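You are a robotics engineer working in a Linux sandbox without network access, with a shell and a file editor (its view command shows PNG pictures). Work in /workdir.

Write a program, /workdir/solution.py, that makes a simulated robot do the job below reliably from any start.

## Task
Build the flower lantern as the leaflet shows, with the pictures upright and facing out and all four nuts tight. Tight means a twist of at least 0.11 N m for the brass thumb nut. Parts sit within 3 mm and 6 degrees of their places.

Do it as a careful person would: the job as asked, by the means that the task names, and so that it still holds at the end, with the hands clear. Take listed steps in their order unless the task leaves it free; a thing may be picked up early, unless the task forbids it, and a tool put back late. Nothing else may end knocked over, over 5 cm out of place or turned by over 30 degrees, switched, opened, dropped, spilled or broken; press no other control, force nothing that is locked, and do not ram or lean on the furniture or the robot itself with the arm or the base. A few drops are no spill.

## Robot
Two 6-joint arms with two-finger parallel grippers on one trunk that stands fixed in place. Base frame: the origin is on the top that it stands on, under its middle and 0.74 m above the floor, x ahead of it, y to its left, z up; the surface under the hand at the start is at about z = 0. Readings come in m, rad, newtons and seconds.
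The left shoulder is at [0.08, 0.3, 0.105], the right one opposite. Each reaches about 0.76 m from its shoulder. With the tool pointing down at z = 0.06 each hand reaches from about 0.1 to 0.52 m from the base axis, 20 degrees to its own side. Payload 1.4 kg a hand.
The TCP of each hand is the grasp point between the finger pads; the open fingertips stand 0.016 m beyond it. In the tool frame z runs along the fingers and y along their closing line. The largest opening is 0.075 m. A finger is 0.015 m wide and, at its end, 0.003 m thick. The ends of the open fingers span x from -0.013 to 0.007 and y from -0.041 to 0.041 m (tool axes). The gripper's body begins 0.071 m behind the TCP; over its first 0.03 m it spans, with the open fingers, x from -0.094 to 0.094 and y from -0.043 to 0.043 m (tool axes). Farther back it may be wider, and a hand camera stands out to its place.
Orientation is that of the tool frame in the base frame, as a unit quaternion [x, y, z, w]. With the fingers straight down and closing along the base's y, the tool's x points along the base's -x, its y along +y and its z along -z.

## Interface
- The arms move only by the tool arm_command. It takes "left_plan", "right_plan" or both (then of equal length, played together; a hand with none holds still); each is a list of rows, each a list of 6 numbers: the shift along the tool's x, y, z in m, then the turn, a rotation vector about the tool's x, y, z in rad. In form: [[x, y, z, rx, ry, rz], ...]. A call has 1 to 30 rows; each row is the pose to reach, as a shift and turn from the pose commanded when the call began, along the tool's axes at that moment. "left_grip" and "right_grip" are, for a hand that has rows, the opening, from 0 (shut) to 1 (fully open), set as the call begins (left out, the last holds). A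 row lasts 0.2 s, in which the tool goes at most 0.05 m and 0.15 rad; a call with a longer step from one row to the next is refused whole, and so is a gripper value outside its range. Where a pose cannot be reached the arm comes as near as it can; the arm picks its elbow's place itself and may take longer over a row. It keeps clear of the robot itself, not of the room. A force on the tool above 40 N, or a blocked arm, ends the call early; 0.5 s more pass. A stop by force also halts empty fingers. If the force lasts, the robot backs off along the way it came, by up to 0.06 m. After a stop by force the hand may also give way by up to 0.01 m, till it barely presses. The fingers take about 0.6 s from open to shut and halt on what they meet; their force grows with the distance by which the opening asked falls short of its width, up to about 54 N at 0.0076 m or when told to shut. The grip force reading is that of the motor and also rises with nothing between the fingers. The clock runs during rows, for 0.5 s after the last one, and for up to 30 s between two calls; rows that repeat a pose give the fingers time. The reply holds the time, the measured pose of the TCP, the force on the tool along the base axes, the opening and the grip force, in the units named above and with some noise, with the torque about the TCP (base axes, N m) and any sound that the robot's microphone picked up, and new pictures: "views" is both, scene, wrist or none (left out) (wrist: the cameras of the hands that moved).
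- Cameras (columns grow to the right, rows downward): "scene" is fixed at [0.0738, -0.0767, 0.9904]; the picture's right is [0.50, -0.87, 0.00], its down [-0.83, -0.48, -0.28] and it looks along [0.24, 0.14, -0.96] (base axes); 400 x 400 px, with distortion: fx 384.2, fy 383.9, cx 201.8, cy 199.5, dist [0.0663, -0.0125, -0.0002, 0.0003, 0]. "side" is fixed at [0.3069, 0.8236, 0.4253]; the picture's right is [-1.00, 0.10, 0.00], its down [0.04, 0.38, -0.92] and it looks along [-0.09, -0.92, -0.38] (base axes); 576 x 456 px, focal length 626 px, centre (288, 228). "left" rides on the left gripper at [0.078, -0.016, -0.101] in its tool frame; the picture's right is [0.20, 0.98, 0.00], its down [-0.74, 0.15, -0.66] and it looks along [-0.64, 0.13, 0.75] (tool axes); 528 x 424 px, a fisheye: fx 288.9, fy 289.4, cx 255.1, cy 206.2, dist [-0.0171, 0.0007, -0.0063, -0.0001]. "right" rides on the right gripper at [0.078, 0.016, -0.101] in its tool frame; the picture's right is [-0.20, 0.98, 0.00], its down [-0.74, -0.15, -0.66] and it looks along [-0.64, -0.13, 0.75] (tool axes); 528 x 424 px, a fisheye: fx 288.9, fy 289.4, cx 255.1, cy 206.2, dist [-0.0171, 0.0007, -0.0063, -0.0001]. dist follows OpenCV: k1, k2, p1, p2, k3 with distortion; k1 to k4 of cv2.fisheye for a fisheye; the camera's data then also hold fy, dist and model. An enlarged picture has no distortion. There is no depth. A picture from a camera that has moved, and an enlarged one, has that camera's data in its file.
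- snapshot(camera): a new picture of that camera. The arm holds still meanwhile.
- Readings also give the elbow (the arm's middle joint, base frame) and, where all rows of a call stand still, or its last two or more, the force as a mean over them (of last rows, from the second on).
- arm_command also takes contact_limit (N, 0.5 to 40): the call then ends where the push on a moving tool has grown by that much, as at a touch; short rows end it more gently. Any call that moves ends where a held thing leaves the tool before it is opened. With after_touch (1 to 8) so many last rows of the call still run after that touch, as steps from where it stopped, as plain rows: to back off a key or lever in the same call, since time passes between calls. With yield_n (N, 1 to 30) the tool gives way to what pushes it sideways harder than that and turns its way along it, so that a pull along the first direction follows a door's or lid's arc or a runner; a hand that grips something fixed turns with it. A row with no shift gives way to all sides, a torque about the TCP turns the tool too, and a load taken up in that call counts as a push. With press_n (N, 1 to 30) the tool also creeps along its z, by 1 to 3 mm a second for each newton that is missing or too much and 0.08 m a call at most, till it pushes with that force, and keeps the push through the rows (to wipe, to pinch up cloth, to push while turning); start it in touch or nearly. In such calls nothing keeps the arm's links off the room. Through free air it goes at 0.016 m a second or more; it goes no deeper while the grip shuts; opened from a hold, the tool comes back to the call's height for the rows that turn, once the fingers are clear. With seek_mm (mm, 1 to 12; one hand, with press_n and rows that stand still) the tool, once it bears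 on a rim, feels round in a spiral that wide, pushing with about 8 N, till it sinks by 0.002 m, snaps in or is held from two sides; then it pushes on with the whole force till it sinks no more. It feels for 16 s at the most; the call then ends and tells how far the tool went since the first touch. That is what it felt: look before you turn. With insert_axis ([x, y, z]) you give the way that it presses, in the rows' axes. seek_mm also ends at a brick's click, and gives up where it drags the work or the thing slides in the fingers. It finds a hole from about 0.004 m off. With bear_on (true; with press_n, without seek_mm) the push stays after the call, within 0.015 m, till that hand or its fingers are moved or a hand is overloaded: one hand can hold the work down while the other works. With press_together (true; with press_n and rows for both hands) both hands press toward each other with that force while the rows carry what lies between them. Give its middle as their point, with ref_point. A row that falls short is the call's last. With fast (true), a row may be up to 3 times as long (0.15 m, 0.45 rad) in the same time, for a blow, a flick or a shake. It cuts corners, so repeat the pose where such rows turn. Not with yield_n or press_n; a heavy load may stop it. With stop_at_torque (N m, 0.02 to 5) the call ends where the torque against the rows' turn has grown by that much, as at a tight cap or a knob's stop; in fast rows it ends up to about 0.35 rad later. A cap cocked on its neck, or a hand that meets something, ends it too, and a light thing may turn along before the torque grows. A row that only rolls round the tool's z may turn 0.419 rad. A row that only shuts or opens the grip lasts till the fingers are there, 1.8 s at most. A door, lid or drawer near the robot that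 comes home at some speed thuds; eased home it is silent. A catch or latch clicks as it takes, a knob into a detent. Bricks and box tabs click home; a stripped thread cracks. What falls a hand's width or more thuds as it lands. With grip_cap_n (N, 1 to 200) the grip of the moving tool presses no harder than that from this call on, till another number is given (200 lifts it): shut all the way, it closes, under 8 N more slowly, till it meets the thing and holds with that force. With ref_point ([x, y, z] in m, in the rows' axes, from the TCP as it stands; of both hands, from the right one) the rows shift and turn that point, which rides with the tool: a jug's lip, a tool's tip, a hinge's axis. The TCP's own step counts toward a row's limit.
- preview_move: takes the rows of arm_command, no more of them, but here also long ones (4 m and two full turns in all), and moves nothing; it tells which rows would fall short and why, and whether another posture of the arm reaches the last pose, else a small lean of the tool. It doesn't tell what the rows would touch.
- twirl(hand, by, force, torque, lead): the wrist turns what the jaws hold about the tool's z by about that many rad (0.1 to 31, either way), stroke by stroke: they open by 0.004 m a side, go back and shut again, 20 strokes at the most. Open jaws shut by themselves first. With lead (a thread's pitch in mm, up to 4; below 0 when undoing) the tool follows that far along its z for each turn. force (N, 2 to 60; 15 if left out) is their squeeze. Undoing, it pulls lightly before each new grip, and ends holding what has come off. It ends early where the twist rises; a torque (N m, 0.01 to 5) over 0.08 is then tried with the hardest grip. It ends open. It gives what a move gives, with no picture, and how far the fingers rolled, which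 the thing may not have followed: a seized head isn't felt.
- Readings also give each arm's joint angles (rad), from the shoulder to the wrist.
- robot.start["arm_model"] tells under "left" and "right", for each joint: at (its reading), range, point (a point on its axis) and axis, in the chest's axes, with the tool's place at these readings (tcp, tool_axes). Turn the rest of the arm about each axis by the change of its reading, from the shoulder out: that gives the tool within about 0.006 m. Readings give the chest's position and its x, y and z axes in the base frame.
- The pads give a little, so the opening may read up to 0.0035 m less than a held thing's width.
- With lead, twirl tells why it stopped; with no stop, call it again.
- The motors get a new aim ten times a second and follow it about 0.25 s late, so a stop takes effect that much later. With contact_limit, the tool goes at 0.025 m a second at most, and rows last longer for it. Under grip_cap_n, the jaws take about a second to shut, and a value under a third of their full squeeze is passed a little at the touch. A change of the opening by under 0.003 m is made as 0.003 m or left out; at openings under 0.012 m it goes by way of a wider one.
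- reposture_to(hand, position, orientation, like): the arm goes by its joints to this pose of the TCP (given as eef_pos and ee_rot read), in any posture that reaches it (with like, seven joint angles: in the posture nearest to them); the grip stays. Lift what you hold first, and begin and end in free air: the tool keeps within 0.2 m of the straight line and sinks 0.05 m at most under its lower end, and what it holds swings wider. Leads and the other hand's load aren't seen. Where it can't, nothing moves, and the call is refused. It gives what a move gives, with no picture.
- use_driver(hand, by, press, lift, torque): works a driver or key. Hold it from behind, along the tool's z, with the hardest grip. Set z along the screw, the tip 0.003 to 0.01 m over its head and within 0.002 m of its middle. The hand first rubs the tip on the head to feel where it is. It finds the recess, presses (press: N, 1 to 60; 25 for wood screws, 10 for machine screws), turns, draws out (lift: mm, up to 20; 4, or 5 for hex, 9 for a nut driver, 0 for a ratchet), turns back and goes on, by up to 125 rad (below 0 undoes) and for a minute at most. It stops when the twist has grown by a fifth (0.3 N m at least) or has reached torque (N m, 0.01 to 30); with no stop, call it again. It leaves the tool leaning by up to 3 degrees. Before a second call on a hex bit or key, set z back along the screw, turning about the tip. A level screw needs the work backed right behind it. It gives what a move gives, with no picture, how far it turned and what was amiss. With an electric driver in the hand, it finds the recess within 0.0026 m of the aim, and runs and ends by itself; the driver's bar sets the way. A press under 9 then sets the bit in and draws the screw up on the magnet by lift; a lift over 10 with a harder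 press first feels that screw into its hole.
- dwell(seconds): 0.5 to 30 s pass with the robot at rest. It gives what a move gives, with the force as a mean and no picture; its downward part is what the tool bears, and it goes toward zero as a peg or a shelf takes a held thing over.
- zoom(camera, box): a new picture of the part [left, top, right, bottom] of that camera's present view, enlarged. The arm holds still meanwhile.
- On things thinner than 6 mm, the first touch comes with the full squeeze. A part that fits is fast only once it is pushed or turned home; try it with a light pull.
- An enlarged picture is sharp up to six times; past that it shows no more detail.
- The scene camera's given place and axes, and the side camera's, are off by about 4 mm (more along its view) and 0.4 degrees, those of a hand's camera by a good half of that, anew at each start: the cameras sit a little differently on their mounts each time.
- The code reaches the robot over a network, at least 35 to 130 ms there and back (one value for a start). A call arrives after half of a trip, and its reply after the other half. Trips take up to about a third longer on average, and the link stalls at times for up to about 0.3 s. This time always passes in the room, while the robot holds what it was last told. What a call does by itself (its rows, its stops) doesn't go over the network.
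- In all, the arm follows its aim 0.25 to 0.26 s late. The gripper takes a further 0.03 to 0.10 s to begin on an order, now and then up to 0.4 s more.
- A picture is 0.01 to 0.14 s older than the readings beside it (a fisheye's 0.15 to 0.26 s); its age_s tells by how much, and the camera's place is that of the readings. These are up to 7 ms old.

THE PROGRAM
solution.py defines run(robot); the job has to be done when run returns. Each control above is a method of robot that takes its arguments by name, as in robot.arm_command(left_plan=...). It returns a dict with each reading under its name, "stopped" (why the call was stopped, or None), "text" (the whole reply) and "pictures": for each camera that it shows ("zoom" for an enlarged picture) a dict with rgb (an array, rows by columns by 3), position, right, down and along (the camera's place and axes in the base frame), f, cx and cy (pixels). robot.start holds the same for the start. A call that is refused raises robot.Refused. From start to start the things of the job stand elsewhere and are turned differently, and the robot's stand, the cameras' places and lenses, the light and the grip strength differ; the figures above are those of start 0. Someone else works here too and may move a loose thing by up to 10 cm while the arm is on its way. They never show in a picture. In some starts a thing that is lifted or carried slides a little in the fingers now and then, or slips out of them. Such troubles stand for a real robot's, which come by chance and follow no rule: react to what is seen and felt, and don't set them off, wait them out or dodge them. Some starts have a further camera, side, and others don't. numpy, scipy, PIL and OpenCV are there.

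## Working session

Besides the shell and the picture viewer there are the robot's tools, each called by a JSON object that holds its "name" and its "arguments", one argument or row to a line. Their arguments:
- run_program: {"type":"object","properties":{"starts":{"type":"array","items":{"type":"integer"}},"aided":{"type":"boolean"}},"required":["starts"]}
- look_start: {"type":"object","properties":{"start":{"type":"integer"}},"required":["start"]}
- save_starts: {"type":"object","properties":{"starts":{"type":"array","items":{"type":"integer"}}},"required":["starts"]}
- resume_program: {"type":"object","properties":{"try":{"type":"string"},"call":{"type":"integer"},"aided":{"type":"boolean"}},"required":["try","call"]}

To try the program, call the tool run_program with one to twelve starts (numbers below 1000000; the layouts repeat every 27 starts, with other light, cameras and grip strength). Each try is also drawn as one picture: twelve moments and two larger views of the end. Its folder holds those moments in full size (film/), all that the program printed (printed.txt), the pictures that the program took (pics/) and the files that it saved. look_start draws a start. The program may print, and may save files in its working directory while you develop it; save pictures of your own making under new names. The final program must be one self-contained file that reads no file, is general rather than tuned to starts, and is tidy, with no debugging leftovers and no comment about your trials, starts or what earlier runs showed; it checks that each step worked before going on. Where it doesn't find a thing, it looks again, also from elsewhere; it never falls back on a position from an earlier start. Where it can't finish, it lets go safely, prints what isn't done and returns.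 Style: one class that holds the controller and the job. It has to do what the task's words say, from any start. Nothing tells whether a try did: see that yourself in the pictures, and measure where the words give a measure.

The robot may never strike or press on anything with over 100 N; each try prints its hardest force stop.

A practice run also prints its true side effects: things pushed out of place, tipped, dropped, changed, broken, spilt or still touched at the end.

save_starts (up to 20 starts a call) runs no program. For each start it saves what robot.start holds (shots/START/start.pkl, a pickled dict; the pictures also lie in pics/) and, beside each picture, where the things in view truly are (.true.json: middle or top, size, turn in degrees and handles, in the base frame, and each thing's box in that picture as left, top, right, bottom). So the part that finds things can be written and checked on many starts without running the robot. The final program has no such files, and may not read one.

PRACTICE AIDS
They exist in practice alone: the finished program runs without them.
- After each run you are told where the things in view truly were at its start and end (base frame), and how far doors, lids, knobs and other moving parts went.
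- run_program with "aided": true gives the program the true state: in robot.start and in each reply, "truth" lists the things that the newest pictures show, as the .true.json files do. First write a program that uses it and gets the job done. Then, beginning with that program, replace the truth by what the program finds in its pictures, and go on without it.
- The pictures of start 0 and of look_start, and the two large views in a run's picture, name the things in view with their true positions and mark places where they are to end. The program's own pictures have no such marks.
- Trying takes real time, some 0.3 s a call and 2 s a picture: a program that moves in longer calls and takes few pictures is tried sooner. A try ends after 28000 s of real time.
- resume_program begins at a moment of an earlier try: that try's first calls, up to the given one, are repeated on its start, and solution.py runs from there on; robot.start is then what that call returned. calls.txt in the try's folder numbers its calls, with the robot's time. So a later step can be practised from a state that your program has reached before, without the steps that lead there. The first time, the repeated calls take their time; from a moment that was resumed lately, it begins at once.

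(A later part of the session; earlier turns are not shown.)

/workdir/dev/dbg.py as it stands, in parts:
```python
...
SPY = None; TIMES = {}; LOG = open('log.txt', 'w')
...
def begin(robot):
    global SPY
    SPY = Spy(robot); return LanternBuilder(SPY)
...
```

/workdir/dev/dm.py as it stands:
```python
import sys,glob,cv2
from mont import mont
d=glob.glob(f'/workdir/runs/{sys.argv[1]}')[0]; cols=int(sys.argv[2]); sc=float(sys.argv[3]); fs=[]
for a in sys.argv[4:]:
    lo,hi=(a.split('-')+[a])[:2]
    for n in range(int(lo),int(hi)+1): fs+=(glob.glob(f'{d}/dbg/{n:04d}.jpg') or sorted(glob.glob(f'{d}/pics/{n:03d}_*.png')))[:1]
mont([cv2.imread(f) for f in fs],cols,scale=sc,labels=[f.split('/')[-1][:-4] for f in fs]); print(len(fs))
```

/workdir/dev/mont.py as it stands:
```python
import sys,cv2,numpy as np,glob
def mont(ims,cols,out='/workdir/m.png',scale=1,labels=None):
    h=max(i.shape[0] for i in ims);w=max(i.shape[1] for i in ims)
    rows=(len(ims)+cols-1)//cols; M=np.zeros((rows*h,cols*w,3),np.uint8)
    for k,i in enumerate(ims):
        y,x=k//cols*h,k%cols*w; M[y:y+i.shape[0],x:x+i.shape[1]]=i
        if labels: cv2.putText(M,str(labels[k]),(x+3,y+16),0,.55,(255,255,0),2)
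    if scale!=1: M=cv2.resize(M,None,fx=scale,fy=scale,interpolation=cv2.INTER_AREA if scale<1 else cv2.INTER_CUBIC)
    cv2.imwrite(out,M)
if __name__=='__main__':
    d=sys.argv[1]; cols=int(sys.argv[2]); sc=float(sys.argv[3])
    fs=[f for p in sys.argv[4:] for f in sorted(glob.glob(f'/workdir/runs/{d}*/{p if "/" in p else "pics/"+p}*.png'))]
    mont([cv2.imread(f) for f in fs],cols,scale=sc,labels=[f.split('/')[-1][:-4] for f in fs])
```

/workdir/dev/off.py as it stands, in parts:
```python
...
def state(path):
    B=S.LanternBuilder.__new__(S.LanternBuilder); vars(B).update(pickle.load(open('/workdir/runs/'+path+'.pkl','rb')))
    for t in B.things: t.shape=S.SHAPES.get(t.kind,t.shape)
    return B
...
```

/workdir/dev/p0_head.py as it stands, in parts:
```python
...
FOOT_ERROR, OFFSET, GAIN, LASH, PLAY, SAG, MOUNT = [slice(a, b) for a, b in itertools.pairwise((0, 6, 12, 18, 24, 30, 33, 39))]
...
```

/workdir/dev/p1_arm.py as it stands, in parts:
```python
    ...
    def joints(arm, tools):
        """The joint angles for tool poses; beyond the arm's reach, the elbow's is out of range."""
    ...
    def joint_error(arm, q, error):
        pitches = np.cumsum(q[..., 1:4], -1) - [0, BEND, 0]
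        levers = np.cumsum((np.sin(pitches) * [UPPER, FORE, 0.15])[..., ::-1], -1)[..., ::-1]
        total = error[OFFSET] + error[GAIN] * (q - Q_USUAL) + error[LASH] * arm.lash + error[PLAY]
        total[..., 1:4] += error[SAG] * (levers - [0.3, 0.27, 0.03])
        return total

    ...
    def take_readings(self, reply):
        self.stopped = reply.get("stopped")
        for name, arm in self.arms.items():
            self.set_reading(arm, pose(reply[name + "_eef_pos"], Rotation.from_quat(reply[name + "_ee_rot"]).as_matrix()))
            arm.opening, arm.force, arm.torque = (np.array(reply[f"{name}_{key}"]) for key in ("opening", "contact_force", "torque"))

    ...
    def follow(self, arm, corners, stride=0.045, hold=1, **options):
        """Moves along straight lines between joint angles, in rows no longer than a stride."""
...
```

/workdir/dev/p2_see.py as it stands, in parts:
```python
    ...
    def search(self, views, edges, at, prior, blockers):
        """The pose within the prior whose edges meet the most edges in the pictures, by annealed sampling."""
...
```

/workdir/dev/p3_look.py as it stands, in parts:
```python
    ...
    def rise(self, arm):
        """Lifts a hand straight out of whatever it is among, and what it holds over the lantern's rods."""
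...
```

View /workdir/m.png

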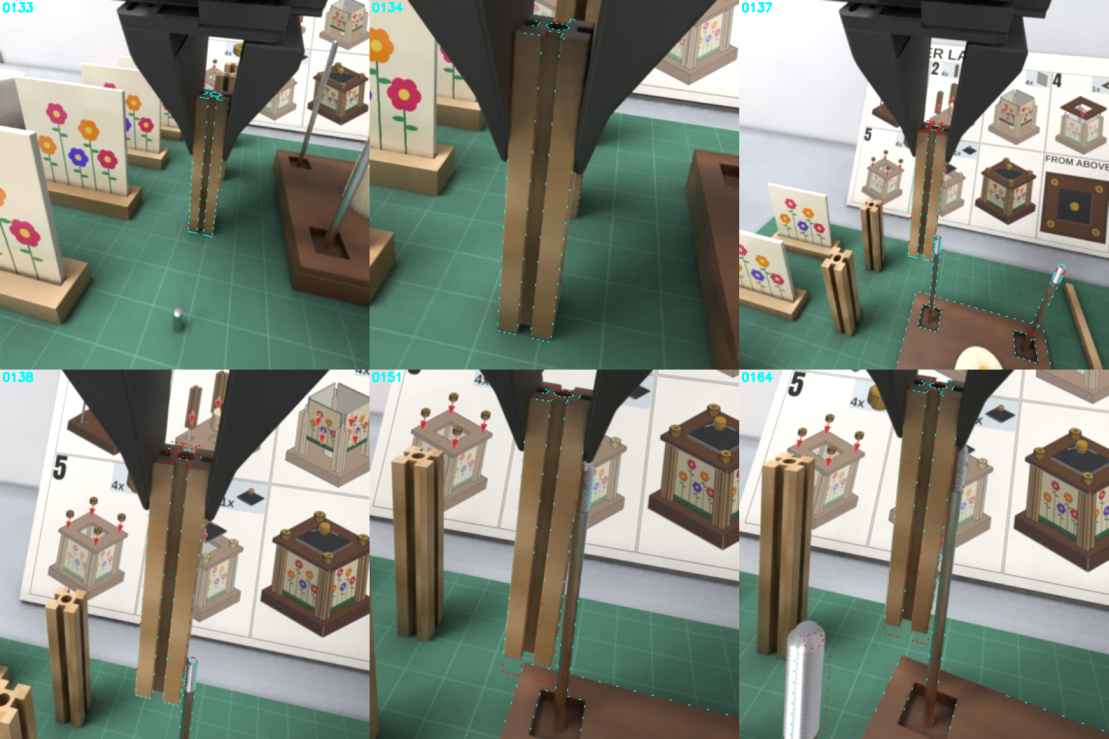

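```bash
cd /workdir/runs/030_start145; sed -n 746,800p log.txt | cut -c1-160 | grep -v "fit panel lost"; cd /workdir/dev; python3 dm.py 030_start145 4 0.52 364 368 378-388 400-413
```

```text
[365 409s 1112r] TROUBLE the panel does not go into its place advance:1822 install:1539 insert:1528
[366 410s 1117r] STATE saved {'arm_command': 748, 'snapshot': 2, 'zoom': 240} cpu 86
[369 414s 1136r]    grid right [-0.68  0.59  0.03]mm [-0.13  0.01  0.06]deg 0.99 sd [ 0.27  0.31  0.22]
[369 414s 1136r]    fit panel held [ 0.02  0.17  0.1 ]mm [ 0.05  0.    0.  ]deg share 0.25 208
[369 414s 1136r]    fit panel held [  0.27   2.86 -13.27]mm [-6.6  -0.11 -0.02]deg share 0.97 196
[369 414s 1136r]    HELD [ 4.63 -0.21  9.02]mm [ 0.08  1.98 -0.04]deg T[-5.2  1.9 -1.1] tilt 6.6/7
[376 421s 1152r]    lag 0.2 F [-0.1 -0.8 -0.8]
[379 425s 1161r] STATE saved {'arm_command': 789, 'snapshot': 2, 'zoom': 243} cpu 87
[383 429s 1169r]    grid right [ 0.1  -0.54 -0.16]mm [ 0.03  0.09 -0.01]deg 0.99 sd [ 0.2   0.29  0.32]
[383 429s 1169r] explored right 1
[386 433s 1175r]    grid right [ 0.23 -0.16 -0.29]mm [-0.03 -0.03 -0.07]deg 0.99 sd [ 0.31  0.23  0.26]
[386 433s 1175r] explored right 2
[386 433s 1176r] FOUND panel[264 -23   9]t0 T[-6.3  1.9  0.3] tilt 3.2/5
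[386 433s 1176r] SURVEYED lost: []
[386 433s 1176r] STATE saved {'arm_command': 796, 'snapshot': 2, 'zoom': 246} cpu 91
[386 433s 1176r] == INSTALL panel right at [264.04 -23.16   8.87] lean 20 cost 1.0
[389 438s 1182r]    grid right [-0.5   0.6   0.44]mm [-0.15 -0.02  0.11]deg 0.99 sd [ 0.32  0.4   0.33]
[389 438s 1182r]    fit panel loose [ 2.26 -0.12 -0.07]mm [ 0.02  0.01 -0.03]deg share 0.5 380
[389 438s 1182r]    fit panel loose [12.16 -0.16 -0.09]mm [ 0.02  0.   -0.07]deg share 0.46 380
[389 438s 1182r]    fit panel loose [-0.09 -0.12  0.09]mm [ 0.02  0.13 -0.07]deg share 0.95 390
[389 438s 1182r]    fit panel loose [14.18 -0.16  0.03]mm [ 0.01  0.02 -0.05]deg share 0.46 380
[389 438s 1182r]    fit panel loose [-1.89 -0.22  0.25]mm [ 0.   -0.    0.03]deg share 0.53 434
[389 438s 1182r]    fit panel loose [-0.03 -0.12 -0.04]mm [ 0.02 -0.    0.05]deg share 0.36 354
[389 438s 1182r] RELOCATED True panel[264 -23   9]t0 T[-6.3  1.7  0.4] tilt 3.3/5
[397 447s 1197r]    grid right [-0.35  0.19 -0.22]mm [-0.04 -0.04  0.04]deg 0.98 sd [ 0.18  0.18  0.18]
[397 447s 1197r]    fit panel loose [ 0.15  0.04 -0.04]mm [ 0.03  0.1  -0.07]deg share 0.95 150
[397 447s 1197r] TOOK panel opening 0.0022 [ 0.36 -0.15  0.02]mm [-0.07  0.19  0.1 ]deg
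[397 447s 1197r]    GRIPPED T[-4.6  1.7 -0.6] tilt 0.3/0
[401 453s 1210r]    grid right [-0.12  0.43  0.2 ]mm [-0.03  0.02  0.19]deg 0.99 sd [ 0.41  0.37  0.23]
[401 453s 1210r]    fit base loose [-1.57 -0.33 -0.05]mm [-0.01 -0.01 -0.37]deg share 0.13 302
[401 453s 1210r]    fit base loose [ 6.26 -4.2   0.02]mm [ 0.    0.   -8.24]deg share 0.14 226
[401 453s 1210r] TROUBLE the lantern is not where it was advance:1841 install:1539 insert:1512 sight:1452 view_lantern:1287
[402 455s 1212r] STATE saved {'arm_command': 824, 'snapshot': 2, 'zoom': 252} cpu 93
[407 465s 1230r]    grid left [-1.23 -0.77  0.06]mm [ 0.07 -0.06 -0.12]deg 1.0 sd [ 0.12  0.11  0.19]
[407 465s 1230r] explored left 1
[410 468s 1238r]    grid left [ 0.82  0.31 -0.01]mm [ 0.01  0.04  0.12]deg 1.0 sd [ 0.25  0.21  0.2 ]
[410 468s 1238r] explored left 2
[410 468s 1238r]    fit base lost [ 1.67 -4.35 -0.03]mm [-0.01  0.    1.35]deg share 0.59 348
[410 468s 1238r] FOUND base[ 392 -214    9]t0 T[-4.3  2.7 -0.5] tilt 0.0/0
[410 468s 1238r] SURVEYED lost: []
[410 468s 1238r] STATE saved {'arm_command': 844, 'snapshot': 2, 'zoom': 255} cpu 95
[410 468s 1238r] == INSTALL panel right held cost 0.4
[414 478s 1254r]    grid right [-0.75 -0.15 -0.32]mm [ 0.08 -0.08 -0.38]deg 1.0 sd [ 0.48  0.4   0.27]
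[414 478s 1254r]    fit base loose [-0.33 -0.56 -0.03]mm [ 0.03  0.08 -0.84]deg share 0.84 302
14
```

View /workdir/m.png

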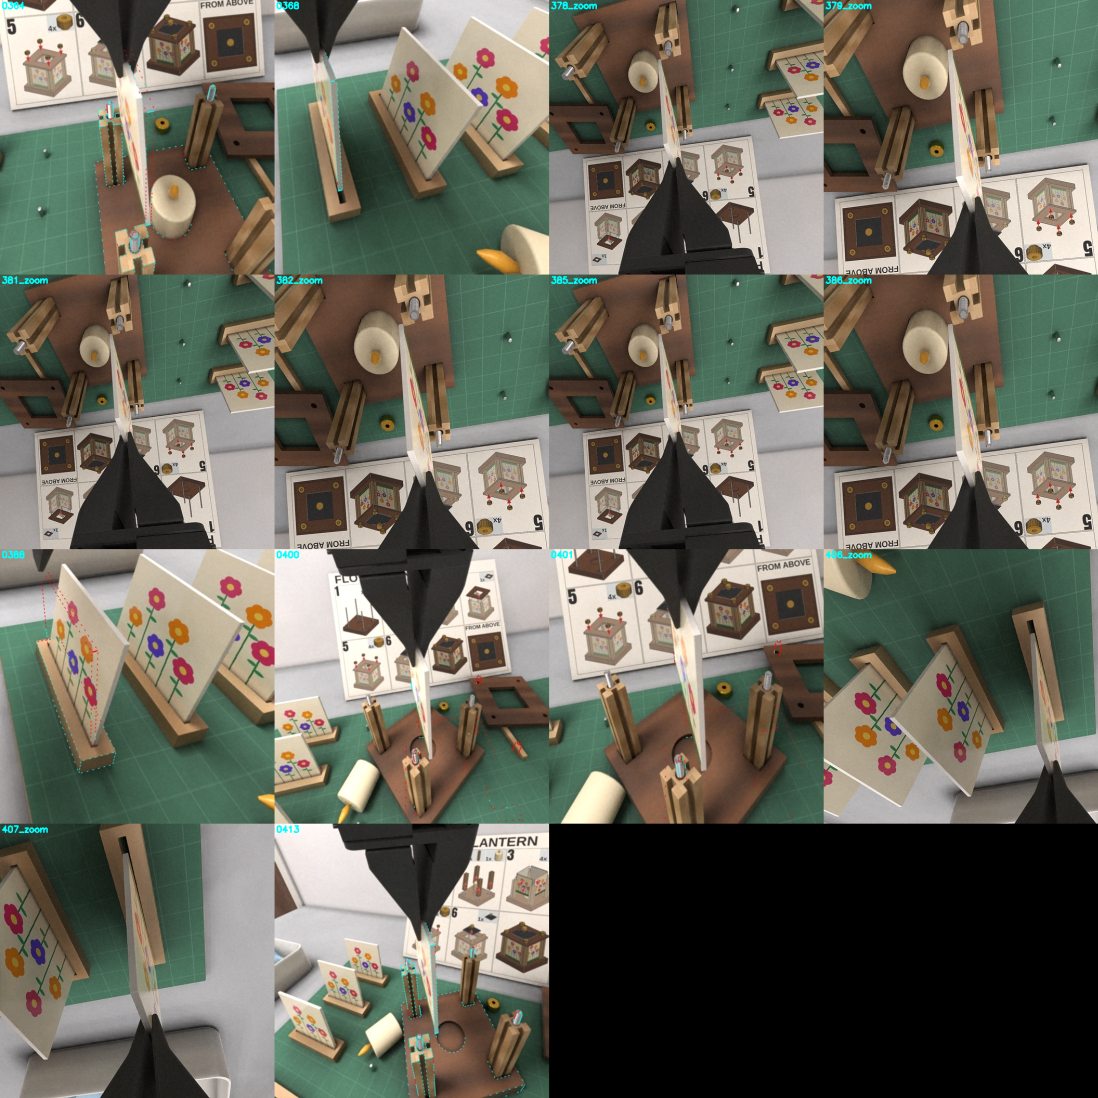

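```bash
cd /workdir/runs; grep -c HELD 02[67]_*/log.txt | tr '\n' ' '; echo; grep -E "TROUBLE|STOPPED|FOUND|RELOCATED False" 030_start141/log.txt | cut -c1-170 | tail -n +17; echo; grep -E "==|TROUBLE|STEERED|STOPPED|TWIST|FOUND base" 030_start149/log.txt | cut -c1-190 | awk -F'[][ ]' '$2>=380'
```

```text
026_start55/log.txt:0 026_start59/log.txt:0 026_start63/log.txt:0 026_start67/log.txt:0 026_start70/log.txt:0 026_start74/log.txt:0 026_start76/log.txt:0 026_start79/log.txt:0 027_start108/log.txt:39 027_start110/log.txt:25 027_start116/log.txt:39 027_start118/log.txt:44 027_start128/log.txt:36 027_start130/log.txt:45 
[43 81s 159r] RELOCATED False candle[ 496 -167   28]t90 T[ 33.9  10.4 -11.9] tilt 90.0/0
[43 81s 159r] TROUBLE the candle is not where it was advance:1841 install:1535 take:1344
[51 92s 175r] FOUND candle[ 426 -184    9]t0 T[-5.5 -4.2 -0.3] tilt 0.0/0
[565 670s 1575r] TROUBLE the lantern is not where it was advance:1838 steer:1444 view_lantern:1287
[588 697s 1615r] FOUND base[ 371  124    9]t0 T[-3.1 -4.6 -0.5] tilt 0.0/0
[927 1178s 2603r] STOPPED arm_command stopped in row 7 (left hand): the held thing left the tool; the commanded pose is now the measured one
[927 1178s 2603r] TROUBLE the left hand was stopped on its way advance:1841 install:1539 insert:1510 travel:672
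[936 1188s 2616r] FOUND roof[279 -74   9]t0 T[-4.7 -3.8 -0.5] tilt 0.2/0

[404 490s 1083r] == INSTALL frame right at [ 437.77 -414.05   17.18] lean 10 cost 1.2
[430 515s 1129r] == STEER frame right at [ 438.96 -248.1   127.  ] lean 5 cost 0.2 turn 0 [-17.12  36.15]
[447 531s 1167r]    STEERED [ 11.08 -24.85   0.23]mm [ 0.01  0.01 -0.42]deg
[447 531s 1167r] == INSTALL nut right at [ 194.26 -494.24   -0.02] lean 10 cost 2.5
[514 644s 1471r]    TWIST 0.162 [  0.     0.52   3.61   6.06   5.68   7.85  10.5   11.01  16.21  15.97  15.48]
[527 658s 1508r]    TWIST 0.237 [  0.     0.77  17.52  18.49  22.19  23.73]
[528 659s 1510r] == STEER frame right at [ 431.64 -235.49  127.11] lean 5 cost 0.1 turn 0 [-8.22 18.23]
[541 672s 1549r]    STEERED [  7.43 -15.89   0.08]mm [ 0.02  0.   -0.  ]deg
[541 672s 1550r] == INSTALL nut right at [ 274.08 -358.55    8.97] lean 10 cost 2.7
[606 779s 1770r] STOPPED arm_command stopped in row 12 (right hand): the held thing left the tool; the commanded pose is now the measured one
[622 802s 1818r]    TWIST 0.273 [  0.     0.36  15.07  20.34  20.98  22.22  27.34]
[623 803s 1820r] == INSTALL nut right at [ 324.97 -411.37    9.  ] lean 15 cost 2.7
[672 869s 1954r] TROUBLE the lantern is not where it was advance:1825 fasten:1806 screw:1591 view_lantern:1287
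[704 915s 2014r] FOUND base[ 446 -218   10]t0 T[ 5.  -2.   0.2] tilt 0.0/0
[716 937s 2067r] TROUBLE the lantern is not where it was advance:1825 fasten:1806 screw:1591 view_lantern:1287
[719 944s 2087r] TROUBLE the right hand was stopped on its way survey:1787 explore:1044 scan:1012 travel:672
[722 947s 2090r] TROUBLE the right hand was stopped on its way survey:1787 explore:1044 scan:1012 travel:672
[725 951s 2095r] TROUBLE the right hand was stopped on its way survey:1787 explore:1044 scan:1012 travel:672
[728 954s 2099r] TROUBLE the right hand was stopped on its way survey:1787 explore:1044 scan:1012 travel:672
[731 958s 2102r] TROUBLE the right hand was stopped on its way survey:1787 explore:1044 scan:1012 travel:672
[734 961s 2106r] TROUBLE the right hand was stopped on its way survey:1787 explore:1044 scan:1012 travel:672
[737 965s 2109r] TROUBLE the right hand was stopped on its way survey:1787 explore:1044 scan:1012 travel:672
[740 968s 2113r] TROUBLE the right hand was stopped on its way survey:1787 explore:1044 scan:1012 travel:672
[743 972s 2117r] TROUBLE the right hand was stopped on its way survey:1787 explore:1044 scan:1012 travel:672
[746 979s 2123r] TROUBLE the right hand was stopped on its way survey:1787 explore:1044 scan:1012 travel:672
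[749 983s 2128r] STOPPED arm_command stopped in row 2 (right hand): the force on the tool passed its limit at 40 N (the readings are from after the stop); the commanded pose is now the measu
```

```bash
cd /workdir/runs; awk -F'[][ ]' '$2>=912 && $2<=937' 030_start141/log.txt | grep -v "fit roof" | cut -c1-200; sed -n 925,929p 030_start141/calls.txt | cut -c1-300; echo; awk -F'[][ ]' '$2>=555 && $2<=590' 030_start141/log.txt | cut -c1-160| head -30; echo;  awk -F'[][ ]' '$2>=430 && $2<=447' 030_start149/log.txt | cut -c1-200; awk -F'[][ ]' '$2>=636 && $2<=720' 030_start149/log.txt | grep -v "fit \|grid" | cut -c1-220
```

```text
[915 1164s 2580r]    TWIST 0.211 [  0.     4.77  19.32  21.11  16.36]
[916 1165s 2581r] STATE saved {'arm_command': 2087, 'snapshot': 2, 'zoom': 293} cpu 129
[916 1165s 2581r] == INSTALL roof left at [ 227.07 -133.      8.99] lean 15 cost 0.8
[919 1169s 2586r]    grid left [ 0.45  0.33 -0.24]mm [ 0.14 -0.09  0.08]deg 1.0 sd [ 0.07  0.08  0.11]
[919 1169s 2586r] RELOCATED True roof[ 227 -133    9]t0 T[-5.  -3.3 -0.8] tilt 0.0/0
[925 1174s 2595r]    grid left [ 0.27 -0.06 -0.17]mm [ 0.    0.01  0.02]deg 1.0 sd [ 0.06  0.07  0.09]
[925 1174s 2596r] TOOK roof opening 0.0168 [ 0.67  0.53 -0.37]mm [-1.    0.45  0.34]deg
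[925 1174s 2596r]    GRIPPED T[-5.3 -3.4 -0.8] tilt 1.0/1
[927 1178s 2603r] STOPPED arm_command stopped in row 7 (left hand): the held thing left the tool; the commanded pose is now the measured one
[927 1178s 2603r]    TEXT heard: thud
[927 1178s 2603r]    TEXT stopped in row 7 (left hand): the held thing left the tool; the commanded pose is now the measured one
[927 1178s 2603r] TROUBLE the left hand was stopped on its way advance:1841 install:1539 insert:1510 travel:672
[929 1181s 2605r] STATE saved {'arm_command': 2105, 'snapshot': 2, 'zoom': 296} cpu 131
[933 1185s 2610r]    grid left [-0.12  0.04 -0.34]mm [ 0.08 -0.    0.01]deg 1.0 sd [ 0.21  0.17  0.2 ]
[933 1185s 2610r] explored left 1
[936 1188s 2615r]    grid left [-0.2  -0.35  0.07]mm [-0.   -0.03 -0.04]deg 1.0 sd [ 0.23  0.17  0.17]
[936 1188s 2615r] explored left 2
[936 1188s 2616r] FOUND roof[279 -74   9]t0 T[-4.7 -3.8 -0.5] tilt 0.2/0
[936 1188s 2616r] SURVEYED lost: []
[936 1188s 2616r] STATE saved {'arm_command': 2110, 'snapshot': 2, 'zoom': 299} cpu 134
[936 1188s 2616r] == INSTALL roof left at [279.4  -73.9    9.14] lean 15 cost 1.0
925 1174.7 s zoom
926 1176.2 s arm_command
927 1178.4 s arm_command
928 1179.6 s arm_command
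929 1180.8 s arm_command

[560 665s 1549r]    grid left [ 0.18  0.21  0.11]mm [ 0.02  0.07 -0.05]deg 1.0 sd [ 0.5   0.49  0.45]
[560 665s 1549r]    fit frame placed [-1.04  0.27  0.09]mm [-0.14 -0.06  0.38]deg share 0.81 248
[560 665s 1549r] TOOK frame opening 0.0311 [ 0.59 -0.09 -1.31]mm [ 0.04 -0.3  -0.39]deg
[560 665s 1549r]    GRIPPED T[-3.3 -4.9 -0. ] tilt 0.1/0
[565 670s 1575r]    grid left [ 0.37  0.17  0.34]mm [-0.02  0.01  0.07]deg 1.0 sd [ 0.3   0.23  0.23]
[565 670s 1575r]    fit frame placed [-5.86 -6.52  0.13]mm [-0.02 -0.01  0.65]deg share 0.34 345
[565 670s 1575r]    fit frame placed [-25.74  -1.1    0.12]mm [-0.    0.    0.56]deg share 0.37 349
[565 670s 1575r]    fit base loose [ 1.8   0.65 -0.04]mm [ 0.01 -0.    0.63]deg share 0.25 142
[565 670s 1575r]    fit base loose [-23.8   -3.89   0.02]mm [ 0.   -0.02  0.21]deg share 0.09 366
[565 670s 1575r] TROUBLE the lantern is not where it was advance:1838 steer:1444 view_lantern:1287
[566 673s 1577r] STATE saved {'arm_command': 1214, 'snapshot': 2, 'zoom': 213} cpu 88
[570 676s 1582r]    grid left [ 0.02  0.16  0.53]mm [-0.01  0.02  0.06]deg 1.0 sd [ 0.25  0.2   0.19]
[570 676s 1582r] explored left 1
[573 679s 1587r]    grid left [-0.07  0.26  0.2 ]mm [-0.06  0.03 -0.04]deg 0.99 sd [ 0.18  0.14  0.14]
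[573 679s 1587r] explored left 2
[576 683s 1593r]    grid left [-0.09 -0.52  0.21]mm [ 0.05 -0.02 -0.05]deg 0.99 sd [ 0.34  0.22  0.21]
[576 683s 1593r] explored left 3
[579 687s 1599r]    grid left [ 0.31  0.47  0.09]mm [-0.02 -0.02  0.14]deg 1.0 sd [ 0.24  0.21  0.21]
[579 687s 1599r] explored left 4
[582 691s 1604r]    grid left [-0.14 -0.36  0.14]mm [ 0.04 -0.09 -0.1 ]deg 1.0 sd [ 0.31  0.25  0.12]
[582 691s 1605r] explored left 5
[585 693s 1609r]    grid left [ 0.48  0.31 -0.01]mm [-0.09  0.03  0.11]deg 1.0 sd [ 0.28  0.23  0.15]
[585 693s 1609r] explored left 6
[588 697s 1614r]    grid left [-0.38 -0.58 -0.11]mm [ 0.15 -0.03 -0.12]deg 0.99 sd [ 0.32  0.22  0.16]
[588 697s 1614r] explored left 7
[588 697s 1615r]    fit base lost [ 0.84  2.39  0.01]mm [ 0.03  0.01  2.68]deg share 0.74 450
[588 697s 1615r] FOUND base[ 371  124    9]t0 T[-3.1 -4.6 -0.5] tilt 0.0/0
[588 697s 1615r] SURVEYED lost: []
[588 697s 1615r] STATE saved {'arm_command': 1231, 'snapshot': 2, 'zoom': 222} cpu 99
[588 697s 1616r] == INSTALL nut left at [278.03 -57.89   9.02] lean 10 cost 2.4

[430 515s 1127r]    grid right [ 0.21 -0.2  -0.08]mm [ 0.    0.01  0.04]deg 1.0 sd [ 0.52  0.35  0.23]
[430 515s 1127r]    fit frame placed [ 1.12 -0.17 -0.03]mm [-0.02  0.02 -0.11]deg share 0.88 336
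[430 515s 1127r]    fit base loose [-1.09  0.24 -0.04]mm [ 0.01  0.03  0.11]deg share 0.83 241
[430 515s 1127r]    fit frame placed [ 1.02 -0.17  0.04]mm [-0.12 -0.01 -0.13]deg share 0.89 332
[430 515s 1127r]    SEATED frame [-0.59 -0.85  0.04]mm [ 0.04  0.11 -0.13]deg
[430 515s 1127r] STATE saved {'arm_command': 788, 'snapshot': 3, 'zoom': 193} cpu 95
[430 515s 1129r] == STEER frame right at [ 438.96 -248.1   127.  ] lean 5 cost 0.2 turn 0 [-17.12  36.15]
[433 518s 1133r]    grid right [-0.07  0.48  0.04]mm [ 0.01  0.03  0.07]deg 1.0 sd [ 0.3   0.25  0.14]
[433 518s 1133r]    fit frame placed [ 0.17 -0.03 -0.04]mm [ 0.01  0.02  0.1 ]deg share 0.86 308
[433 518s 1133r]    fit base loose [-0.28  0.11  0.17]mm [ 0.    0.01  0.02]deg share 0.8 261
[442 526s 1147r]    grid right [ 0.04 -0.23  0.48]mm [-0.02  0.01 -0.05]deg 1.0 sd [ 0.23  0.2   0.1 ]
[442 526s 1147r]    fit frame placed [ 0.04  0.3  -0.32]mm [ 0.06  0.06 -0.1 ]deg share 0.8 242
[442 526s 1147r] TOOK frame opening 0.0312 [ 0.22  0.26  0.77]mm [-0.08  0.28  0.11]deg
[442 526s 1147r]    GRIPPED T[ 5.3 -1.1 -0.1] tilt 0.1/0
[447 531s 1166r]    grid right [ 0.7  -1.03 -0.06]mm [-0.06  0.01 -0.16]deg 1.0 sd [ 0.32  0.24  0.13]
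[447 531s 1166r]    fit frame placed [-0.9  -2.08  0.01]mm [-0.   -0.   -0.85]deg share 0.77 329
[447 531s 1167r]    fit base loose [ 0.36 -1.3   0.19]mm [ 0.02  0.05  0.2 ]deg share 0.72 250
[447 531s 1167r]    STEERED [ 11.08 -24.85   0.23]mm [ 0.01  0.01 -0.42]deg
[447 531s 1167r] STATE saved {'arm_command': 818, 'snapshot': 3, 'zoom': 199} cpu 97
[447 531s 1167r] == INSTALL nut right at [ 194.26 -494.24   -0.02] lean 10 cost 2.5
[636 819s 1842r]    HELD [ 0.02 -0.   -0.02]mm [-0.    0.14  0.  ]deg T[ 5.3 -1.9  0.5] tilt 0.5/1
[636 819s 1842r]    REL nut [-0.56 -0.55 23.46]mm [ 0.34 -0.34  0.  ]deg F [-1.6  0.  -0.7]
[647 829s 1857r]    lag 1.4 F [-2.2  0.1 -1. ]
[649 829s 1861r]    HELD [ 0.14  0.    0.01]mm [-0.  0. -0.]deg T[ 4.5 -1.1  0. ] tilt 0.2/0
[649 829s 1861r]    REL nut [-0.15  0.1   5.04]mm [ 0.11 -0.18  0.23]deg F [-2.2  0.1 -1. ]
[652 831s 1866r]    nut True [ 0.37  0.44  5.33]mm 
[652 831s 1866r]    SEATED nut [ 0.37  0.44  5.33]mm [ 0.05  0.28 -0.04]deg
[652 831s 1866r] STATE saved {'arm_command': 1443, 'snapshot': 3, 'zoom': 248} cpu 117
[654 831s 1868r]    nut True [ 0.36  0.34  5.33]mm 
[656 840s 1881r]    swing shut 7 2.3s twist 0.009 open 16.1 dq [-0.27 -2.29 11.92 28.67  3.22 -1.75] off [ 8.59  1.18  1.48] q [ 0.33  0.54  0.94  1.47  1.84  1.22]
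[657 843s 1886r]    swing open 7 2.7s twist 0.038 open 30.0 dq [ 2.83  3.59  7.92 36.94 -5.17 -7.56] off [ 8.89  1.57  2.82] q [ 0.31  0.54  0.94  1.47  1.34 -1.27]
[658 845s 1893r]    swing shut 7 2.4s twist 0.026 open 16.1 dq [ 2.32  5.13  5.04 38.68  5.88 -5.14] off [ 9.69  0.97  2.78] q [ 0.33  0.54  0.95  1.46  1.84  1.22]
[659 848s 1898r]    swing open 7 2.5s twist 0.024 open 30.0 dq [ 3.05 -0.56 12.25 36.52 -2.21 -4.86] off [ 9.89  2.28  2.35] q [ 0.31  0.54  0.94  1.46  1.34 -1.27]
[660 850s 1904r]    swing shut 7 2.4s twist 0.011 open 16.1 dq [-0.81  1.66  6.1  36.6  12.    2.17] off [ 8.52  2.91  1.62] q [ 0.33  0.54  0.95  1.46  1.84  1.21]
[661 852s 1908r]    swing open 7 2.3s twist 0.016 open 30.0 dq [-1.08 -1.74 18.37 33.7  -6.   -3.15] off [ 10.03   3.4    3.41] q [ 0.32  0.54  0.93  1.47  1.34 -1.27]
[663 852s 1911r]    nut True [-0.99 -0.38  3.92]mm 
[665 857s 1921r]    swing shut 7 2.4s twist 0.016 open 16.1 dq [ 1.67 11.23 -6.62 41.42 -4.32 -3.22] off [ 8.34  0.2   2.55] q [ 0.35  0.56  0.91  1.45  1.9   1.19]
[666 859s 1926r]    swing open 7 2.4s twist 0.035 open 30.0 dq [-3.05  3.99  4.1  36.1  -2.58 -7.  ] off [ 7.48  3.55  2.16] q [ 0.29  0.57  0.9   1.46  1.29 -1.24]
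[667 861s 1933r]    swing shut 7 2.3s twist 0.001 open 16.1 dq [ 3.32  1.48 10.63 39.33 20.29 -0.22] off [ 9.55  3.68  2.86] q [ 0.35  0.57  0.89  1.45  1.87  1.19]
[668 864s 1939r]    swing open 7 2.6s twist 0.023 open 30.0 dq [ 0.44 -0.86 20.62 37.27 -3.46 -4.66] off [ 11.36   2.86   4.5 ] q [ 0.29  0.58  0.88  1.46  1.29 -1.24]
[669 866s 1947r]    swing shut 7 2.5s twist 0.002 open 16.1 dq [-3.54  3.1   9.68 44.61 23.85  0.32] off [ 9.53  7.32  3.34] q [ 0.36  0.57  0.9   1.45  1.87  1.19]
[670 869s 1952r]    swing open 7 2.4s twist 0.022 open 30.0 dq [ 4.88  4.05  1.27 33.69 -5.15 -4.36] off [ 7.88 -0.42  1.42] q [ 0.29  0.57  0.9   1.46  1.3  -1.24]
[672 869s 1954r] TROUBLE the lantern is not where it was advance:1825 fasten:1806 screw:1591 view_lantern:1287
[673 871s 1956r] STATE saved {'arm_command': 1526, 'snapshot': 3, 'zoom': 253} cpu 118
[677 878s 1963r] explored right 1
[680 882s 1968r] explored right 2
[683 885s 1973r] explored right 3
[686 888s 1978r] explored right 4
[689 892s 1983r] explored right 5
[692 897s 1988r] explored right 6
[695 900s 1993r] explored right 7
[698 905s 2000r] explored right 8
[701 910s 2007r] explored right 9
[704 915s 2013r] explored right 10
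[704 915s 2014r] FOUND base[ 446 -218   10]t0 T[ 5.  -2.   0.2] tilt 0.0/0
[704 915s 2014r] SURVEYED lost: []
[704 915s 2014r] STATE saved {'arm_command': 1554, 'snapshot': 3, 'zoom': 266} cpu 132
[707 919s 2019r]    nut True [-0.66  0.25  3.63]mm 
[709 927s 2032r]    swing shut 7 2.7s twist 0.009 open 16.1 dq [ 2.16 -4.3  23.36 33.77  2.85  1.78] off [ 11.45   1.41   3.87] q [ 0.35  0.63  0.79  1.46  1.88  1.09]
[710 929s 2037r]    swing open 7 1.8s twist 11.231 open 30.0 dq [  -54.49     0.51    16.55    48.18  -581.64 -2246.2 ] off [ 10.59   9.06   4.42] q [ 0.35  0.63  0.8   1.45  1.88  1.09]
[711 930s 2043r]    swing shut 7 1.9s twist 1.517 open 16.1 dq [  -1.83   20.64  -18.52   26.85  -32.56 -303.38] off [ 14.74   2.35   4.46] q [ 0.36  0.61  0.84  1.46  1.92  1.4 ]
[712 933s 2050r]    swing open 7 2.5s twist 1.620 open 30.0 dq [  -6.21  155.71 -245.22  234.32  -73.39 -323.91] off [-5.26 -3.31  1.6 ] q [ 0.3   0.48  1.06  1.26  1.37 -0.83]
[713 935s 2058r]    swing shut 7 2.4s twist 1.578 open 13.9 dq [  -5.15   32.34  -43.64   21.92  -34.57 -315.57] off [ 9.3   1.4   2.51] q [ 0.36  0.6   0.87  1.47  1.92  1.41]
[716 937s 2067r] TROUBLE the lantern is not where it was advance:1825 fasten:1806 screw:1591 view_lantern:1287
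[717 939s 2073r] STATE saved {'arm_command': 1608, 'snapshot': 3, 'zoom': 270} cpu 134
[719 944s 2087r] TROUBLE the right hand was stopped on its way survey:1787 explore:1044 scan:1012 travel:672
[720 944s 2087r] STATE saved {'arm_command': 1621, 'snapshot': 3, 'zoom': 270} cpu 135
```

```bash
cd /workdir/dev; python3 - <<'E'
from off import *
for st in ['030_start149/state704','030_start145/state765','030_start141/state916','030_start155/state345']:
    B=state(st)
    for a in B.arms.values():
        q=np.array([0.33,0.54,0.94,1.47,1.84,1.22])
        print(st,a.name,a.anchors,'joint_err',(B.joint_error(a,q,a.error)*1e3).round(), 'sd',(np.sqrt(np.diag(a.cov))[OFFSET]*1e3).round())
E
for d in 030_start136 030_start141 030_start145 030_start148 030_start155; do echo $d; grep "swing" /workdir/runs/$d/log.txt | python3 -c "
import sys,re,numpy as np
R=[]
for l in sys.stdin:
    m=re.search(r'dq \[(.*?)\].*q \[(.*?)\]',l); R.append(np.r_[np.array(m[1].split(),float),np.array(m[2].split(),float)])
R=np.array(R); i=np.argsort(-R[:,9])[:3]; print(len(R), 'max|dq|',abs(R[:,:6]).max(0)); print(R[i][:,[3,9]].tolist())"; done; cat mk.sh ed.py
```

```text
030_start149/state704 left 7 joint_err [ -5.  16.   3.  11. -20.  19.] sd [13.  5. 12. 12.  3.  5.]
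030_start149/state704 right 125 joint_err [-10.  -2.  14.  64. -19.  26.] sd [13.  0.  1.  1.  0.  5.]
030_start145/state765 left 9 joint_err [ -4.  14.   2. -32. -16. -21.] sd [13.  3.  7.  8.  3.  5.]
030_start145/state765 right 151 joint_err [  3.   3.   1.  17.   6. -32.] sd [13.  0.  1.  1.  0.  5.]
030_start141/state916 left 127 joint_err [ -6.  11.  12.  52. -50.  63.] sd [13.  1.  1.  1.  0.  5.]
030_start141/state916 right 27 joint_err [ -5.   9.  10.  37.   5. -27.] sd [13.  1.  2.  2.  1.  5.]
030_start155/state345 left 25 joint_err [ -7.  11.  16. -55. -16.  45.] sd [13.  1.  3.  3.  1.  5.]
030_start155/state345 right 20 joint_err [ -1.  16.  -7. -61. -22. -15.] sd [13.  1.  3.  3.  1.  5.]
030_start136
159 max|dq| [ 8.49 12.41 20.27 18.25 20.32 16.76]
[[0.73, 1.51], [-5.08, 1.51], [-2.45, 1.51]]
030_start141
105 max|dq| [ 8.4  14.45 17.62 19.62 17.56 18.82]
[[-0.66, 1.51], [5.6, 1.5], [7.08, 1.5]]
030_start145
86 max|dq| [17.59 12.45 16.79 17.33 14.04 20.3 ]
[[-4.46, 1.49], [-7.54, 1.49], [-2.06, 1.49]]
030_start148
98 max|dq| [ 9.62 19.28 27.27 29.02 31.45 18.96]
[[0.75, 1.5], [10.14, 1.5], [2.35, 1.5]]
030_start155
131 max|dq| [ 7.03 15.34 21.79 16.54 14.33 21.43]
[[0.57, 1.51], [3.89, 1.5], [2.0, 1.5]]
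#!/bin/bash
cd /workdir/dev; cat p[0-9]_*.py truth.py dbg.py $@ > ../solution.py
python3 -m py_compile ../solution.py
def sub(f, a, b, n=1):
    s = open('/workdir/dev/' + f).read(); assert s.count(a) >= 1, (f, a); open('/workdir/dev/' + f, 'w').write(s.replace(a, b, n))
def method(f, name, text):
    "replaces a method of the class"
    import re
    s = open('/workdir/dev/' + f).read(); m = re.search(r'^(    @staticmethod\n)?    def ' + name + r'\(.*?(?=^    def |^    @|^    # ---|^\S|\Z)', s, re.S | re.M)
    tail = '\n' if m.end() < len(s) and text else ''
    open('/workdir/dev/' + f, 'w').write(s[:m.start()] + (text.strip('\n') + '\n' if text else '') + tail + s[m.end():])
```

```bash
cd /workdir/runs; awk -F'[][ ]' '$2>=470 && $2<=625' 030_start149/log.txt | grep "swing\|STOP\|TEXT" | cut -c1-200 | awk 'NR<=4 || NR>=50'
```

```text
[474 567s 1236r]    swing shut 11 3.5s twist 0.008 open 16.1 dq [ 1.78 -4.12  0.4  -0.01 -1.06  1.62] off [-0.79  1.23  0.68] q [ 0.17  0.06  1.61  1.41  1.59  1.96]
[475 571s 1241r]    swing open 11 3.6s twist 0.002 open 30.0 dq [-0.77 -1.76  3.95 -5.    1.97 -0.37] off [-0.28 -1.65  2.1 ] q [ 0.43  0.06  1.6   1.41  1.58 -1.97]
[476 574s 1254r]    swing shut 11 3.3s twist 0.015 open 16.1 dq [ 3.42 -2.44  1.75 -2.42 -2.69  3.01] off [-1.12  0.51  1.48] q [ 0.17  0.05  1.61  1.41  1.59  1.96]
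[477 577s 1259r]    swing open 11 3.4s twist 0.017 open 30.0 dq [-1.89 -5.33  3.46 -1.88  1.86 -3.41] off [ 0.33 -1.08  1.03] q [ 0.43  0.06  1.6   1.41  1.58 -1.97]
```

```bash
cd /workdir/runs; awk -F'[][ ]' '$2>=584 && $2<=636' 030_start149/log.txt | grep -v "fit \|grid\|STATE" | cut -c1-200
```

```text
[584 730s 1659r]    swing open 11 3.4s twist 0.014 open 30.7 dq [-0.71 -6.46  3.96 -6.35  2.79 -2.71] off [-0.41 -1.95  0.61] q [ 0.15  0.14  1.52  1.41  1.59 -2.  ]
[586 730s 1662r]    nut True [-0.7  -0.18  3.04]mm 
[588 735s 1673r]    swing shut 11 3.4s twist 0.049 open 16.8 dq [ 6.22 -6.29  2.99 -2.79 10.64  9.83] off [-0.17  0.8   0.71] q [-0.09  0.14  1.52  1.4   1.58  1.94]
[589 738s 1677r]    swing open 11 3.2s twist 0.002 open 30.0 dq [-5.03 -5.54  1.11 -2.63 -1.85 -0.44] off [-0.06 -1.22  0.43] q [ 0.16  0.14  1.53  1.4   1.59 -2.  ]
[590 742s 1689r]    swing shut 11 3.4s twist 0.035 open 16.3 dq [ 3.32 -8.28  3.23 -1.72  7.6   6.92] off [ 0.18  1.61  0.29] q [-0.08  0.15  1.53  1.4   1.58  1.95]
[591 745s 1692r]    swing open 11 3.2s twist 0.011 open 30.2 dq [-1.81  3.46 -6.6   1.81  1.67 -2.11] off [-1.18 -1.78  0.81] q [ 0.16  0.14  1.54  1.4   1.59 -2.  ]
[592 748s 1703r]    swing shut 11 3.1s twist 0.031 open 16.1 dq [ 2.33 -1.79 -0.34 -2.16 -2.93  6.27] off [-1.08  0.41  0.77] q [-0.08  0.14  1.53  1.4   1.59  1.95]
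[593 751s 1706r]    swing open 11 3.3s twist 0.029 open 30.0 dq [ 3.49 -3.23 -0.74 -0.17  5.12  5.77] off [-0.04 -2.84  0.38] q [ 0.15  0.14  1.53  1.4   1.58 -2.  ]
[595 751s 1708r]    nut True [-0.73 -0.2   1.53]mm 
[597 756s 1720r]    swing shut 11 3.4s twist 0.055 open 16.8 dq [ 6.23 -8.04  1.56 -0.67 12.41 10.97] off [-0.21  1.08  0.08] q [-0.09  0.14  1.53  1.4   1.58  1.94]
[598 760s 1723r]    swing open 11 3.2s twist 0.006 open 29.8 dq [-2.72 -5.12  4.04 -6.03 -1.8  -1.25] off [-0.15 -1.98  1.06] q [ 0.15  0.14  1.53  1.4   1.59 -2.  ]
[599 763s 1735r]    swing shut 11 3.6s twist 0.036 open 16.8 dq [ 2.47 -4.24  1.59 -1.2   7.2   7.21] off [-0.35  1.86  1.07] q [-0.08  0.14  1.54  1.39  1.58  1.95]
[600 767s 1739r]    swing open 11 3.4s twist 0.022 open 29.8 dq [ -3.68 -10.96   9.01  -8.32  -2.42  -4.32] off [ 0.42 -1.65  0.74] q [ 0.16  0.15  1.53  1.4   1.59 -1.99]
[601 770s 1751r]    swing shut 11 3.5s twist 0.070 open 16.3 dq [ 5.07 -2.7  -3.51  3.   10.27 14.08] off [-0.67  1.69  0.31] q [-0.09  0.14  1.54  1.39  1.58  1.94]
[602 774s 1755r]    swing open 11 3.5s twist 0.014 open 30.2 dq [ 0.78 -5.24  2.11 -0.66  2.86 -2.71] off [ 0.47 -2.19  0.55] q [ 0.15  0.14  1.53  1.39  1.59 -2.  ]
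[604 774s 1757r]    nut True [-0.6  -0.09 -0.07]mm 
[606 779s 1770r] STOPPED arm_command stopped in row 12 (right hand): the held thing left the tool; the commanded pose is now the measured one
[606 779s 1770r]    TEXT stopped in row 12 (right hand): the held thing left the tool; the commanded pose is now the measured one
[606 779s 1770r]    swing shut 11 3.5s twist 2.653 open 15.1 dq [ 0.  0.  0.  0.  0.  0.] off [-4.68 -8.76 -0.74] q [-0.11  0.22  1.45  1.41  1.62  1.42]
[609 780s 1775r]    nut True [-1.01 -1.3   0.93]mm 
[622 802s 1818r]    TWIST 0.273 [  0.     0.36  15.07  20.34  20.98  22.22  27.34]
[623 803s 1820r] == INSTALL nut right at [ 324.97 -411.37    9.  ] lean 15 cost 2.7
[626 807s 1826r] RELOCATED True nut[ 325 -413    9]t0 T[ 5.  -2.1  0.1] tilt 0.0/0
[632 814s 1833r] TOOK nut opening 0.0163 [-1.13  0.1  -1.94]mm [-0.1  -0.04  0.02]deg
[632 814s 1833r]    GRIPPED T[ 4.8 -1.9  0.3] tilt 0.1/1
[636 819s 1842r]    HELD [ 0.02 -0.   -0.02]mm [-0.    0.14  0.  ]deg T[ 5.3 -1.9  0.5] tilt 0.5/1
[636 819s 1842r]    REL nut [-0.56 -0.55 23.46]mm [ 0.34 -0.34  0.  ]deg F [-1.6  0.  -0.7]
```

```bash
cd /workdir/dev; cat > x10.py <<'E'
def run(robot):
    B = begin(robot); a = B.arms['right']
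    def show(tag):
        txt = [l for l in SPY.last['text'].split('\n') if not l.startswith(('left_', 'right_', 'chest', 'left hand joint', 'time_s'))]
        print(tag, round(SPY.time, 1), 'q', a.q.round(3).tolist(), 'dq', ((B.joints(a, a.command) - a.q) * 1e3).round().tolist(), txt)
    B.rise(a)
    for arm in B.arms.values():
        a = arm
        if a.name == 'left': B.rise(a)
        for q3 in (1.45, 1.5, 1.53):
            B.follow(a, [np.array([-0.6, 0.1, 1.1, q3, 1.57, 0.0])], hold=2); show(f'{a.name} q3 {q3}') if 0 else None
            print(a.name, q3, a.q[3].round(3), end='; ')
        for q5 in (2.05, -2.05):
            B.follow(a, [np.array([-0.6, 0.1, 1.1, 1.3, 1.57, q5])], hold=2); print('q5', q5, a.q[5].round(3), end='; ')
        print()
    a = B.arms['right']
    B.follow(a, [np.array([-0.6, 0.1, 1.1, 1.3, 1.57, 1.8])]); show('before')
    B.follow(a, [np.array([-0.6, 0.1, 1.1, 1.3, 1.57, 2.4])]); show('beyond')
    B.follow(a, [np.array([-0.6, 0.1, 1.1, 1.3, 1.57, 1.0])]); show('back')
    r = a.read
    B.take_readings(SPY.reposture_to(hand='right', position=r[:3, 3].tolist(), orientation=Rotation.from_matrix(r[:3, :3]).as_quat().tolist()))
    a.command = r; show('reposture')
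    B.follow(a, [np.array([-0.6, 0.1, 1.1, 1.3, 1.57, 0.0])]); show('after')
E
./mk.sh x10.py
```

```text
(no output)
```

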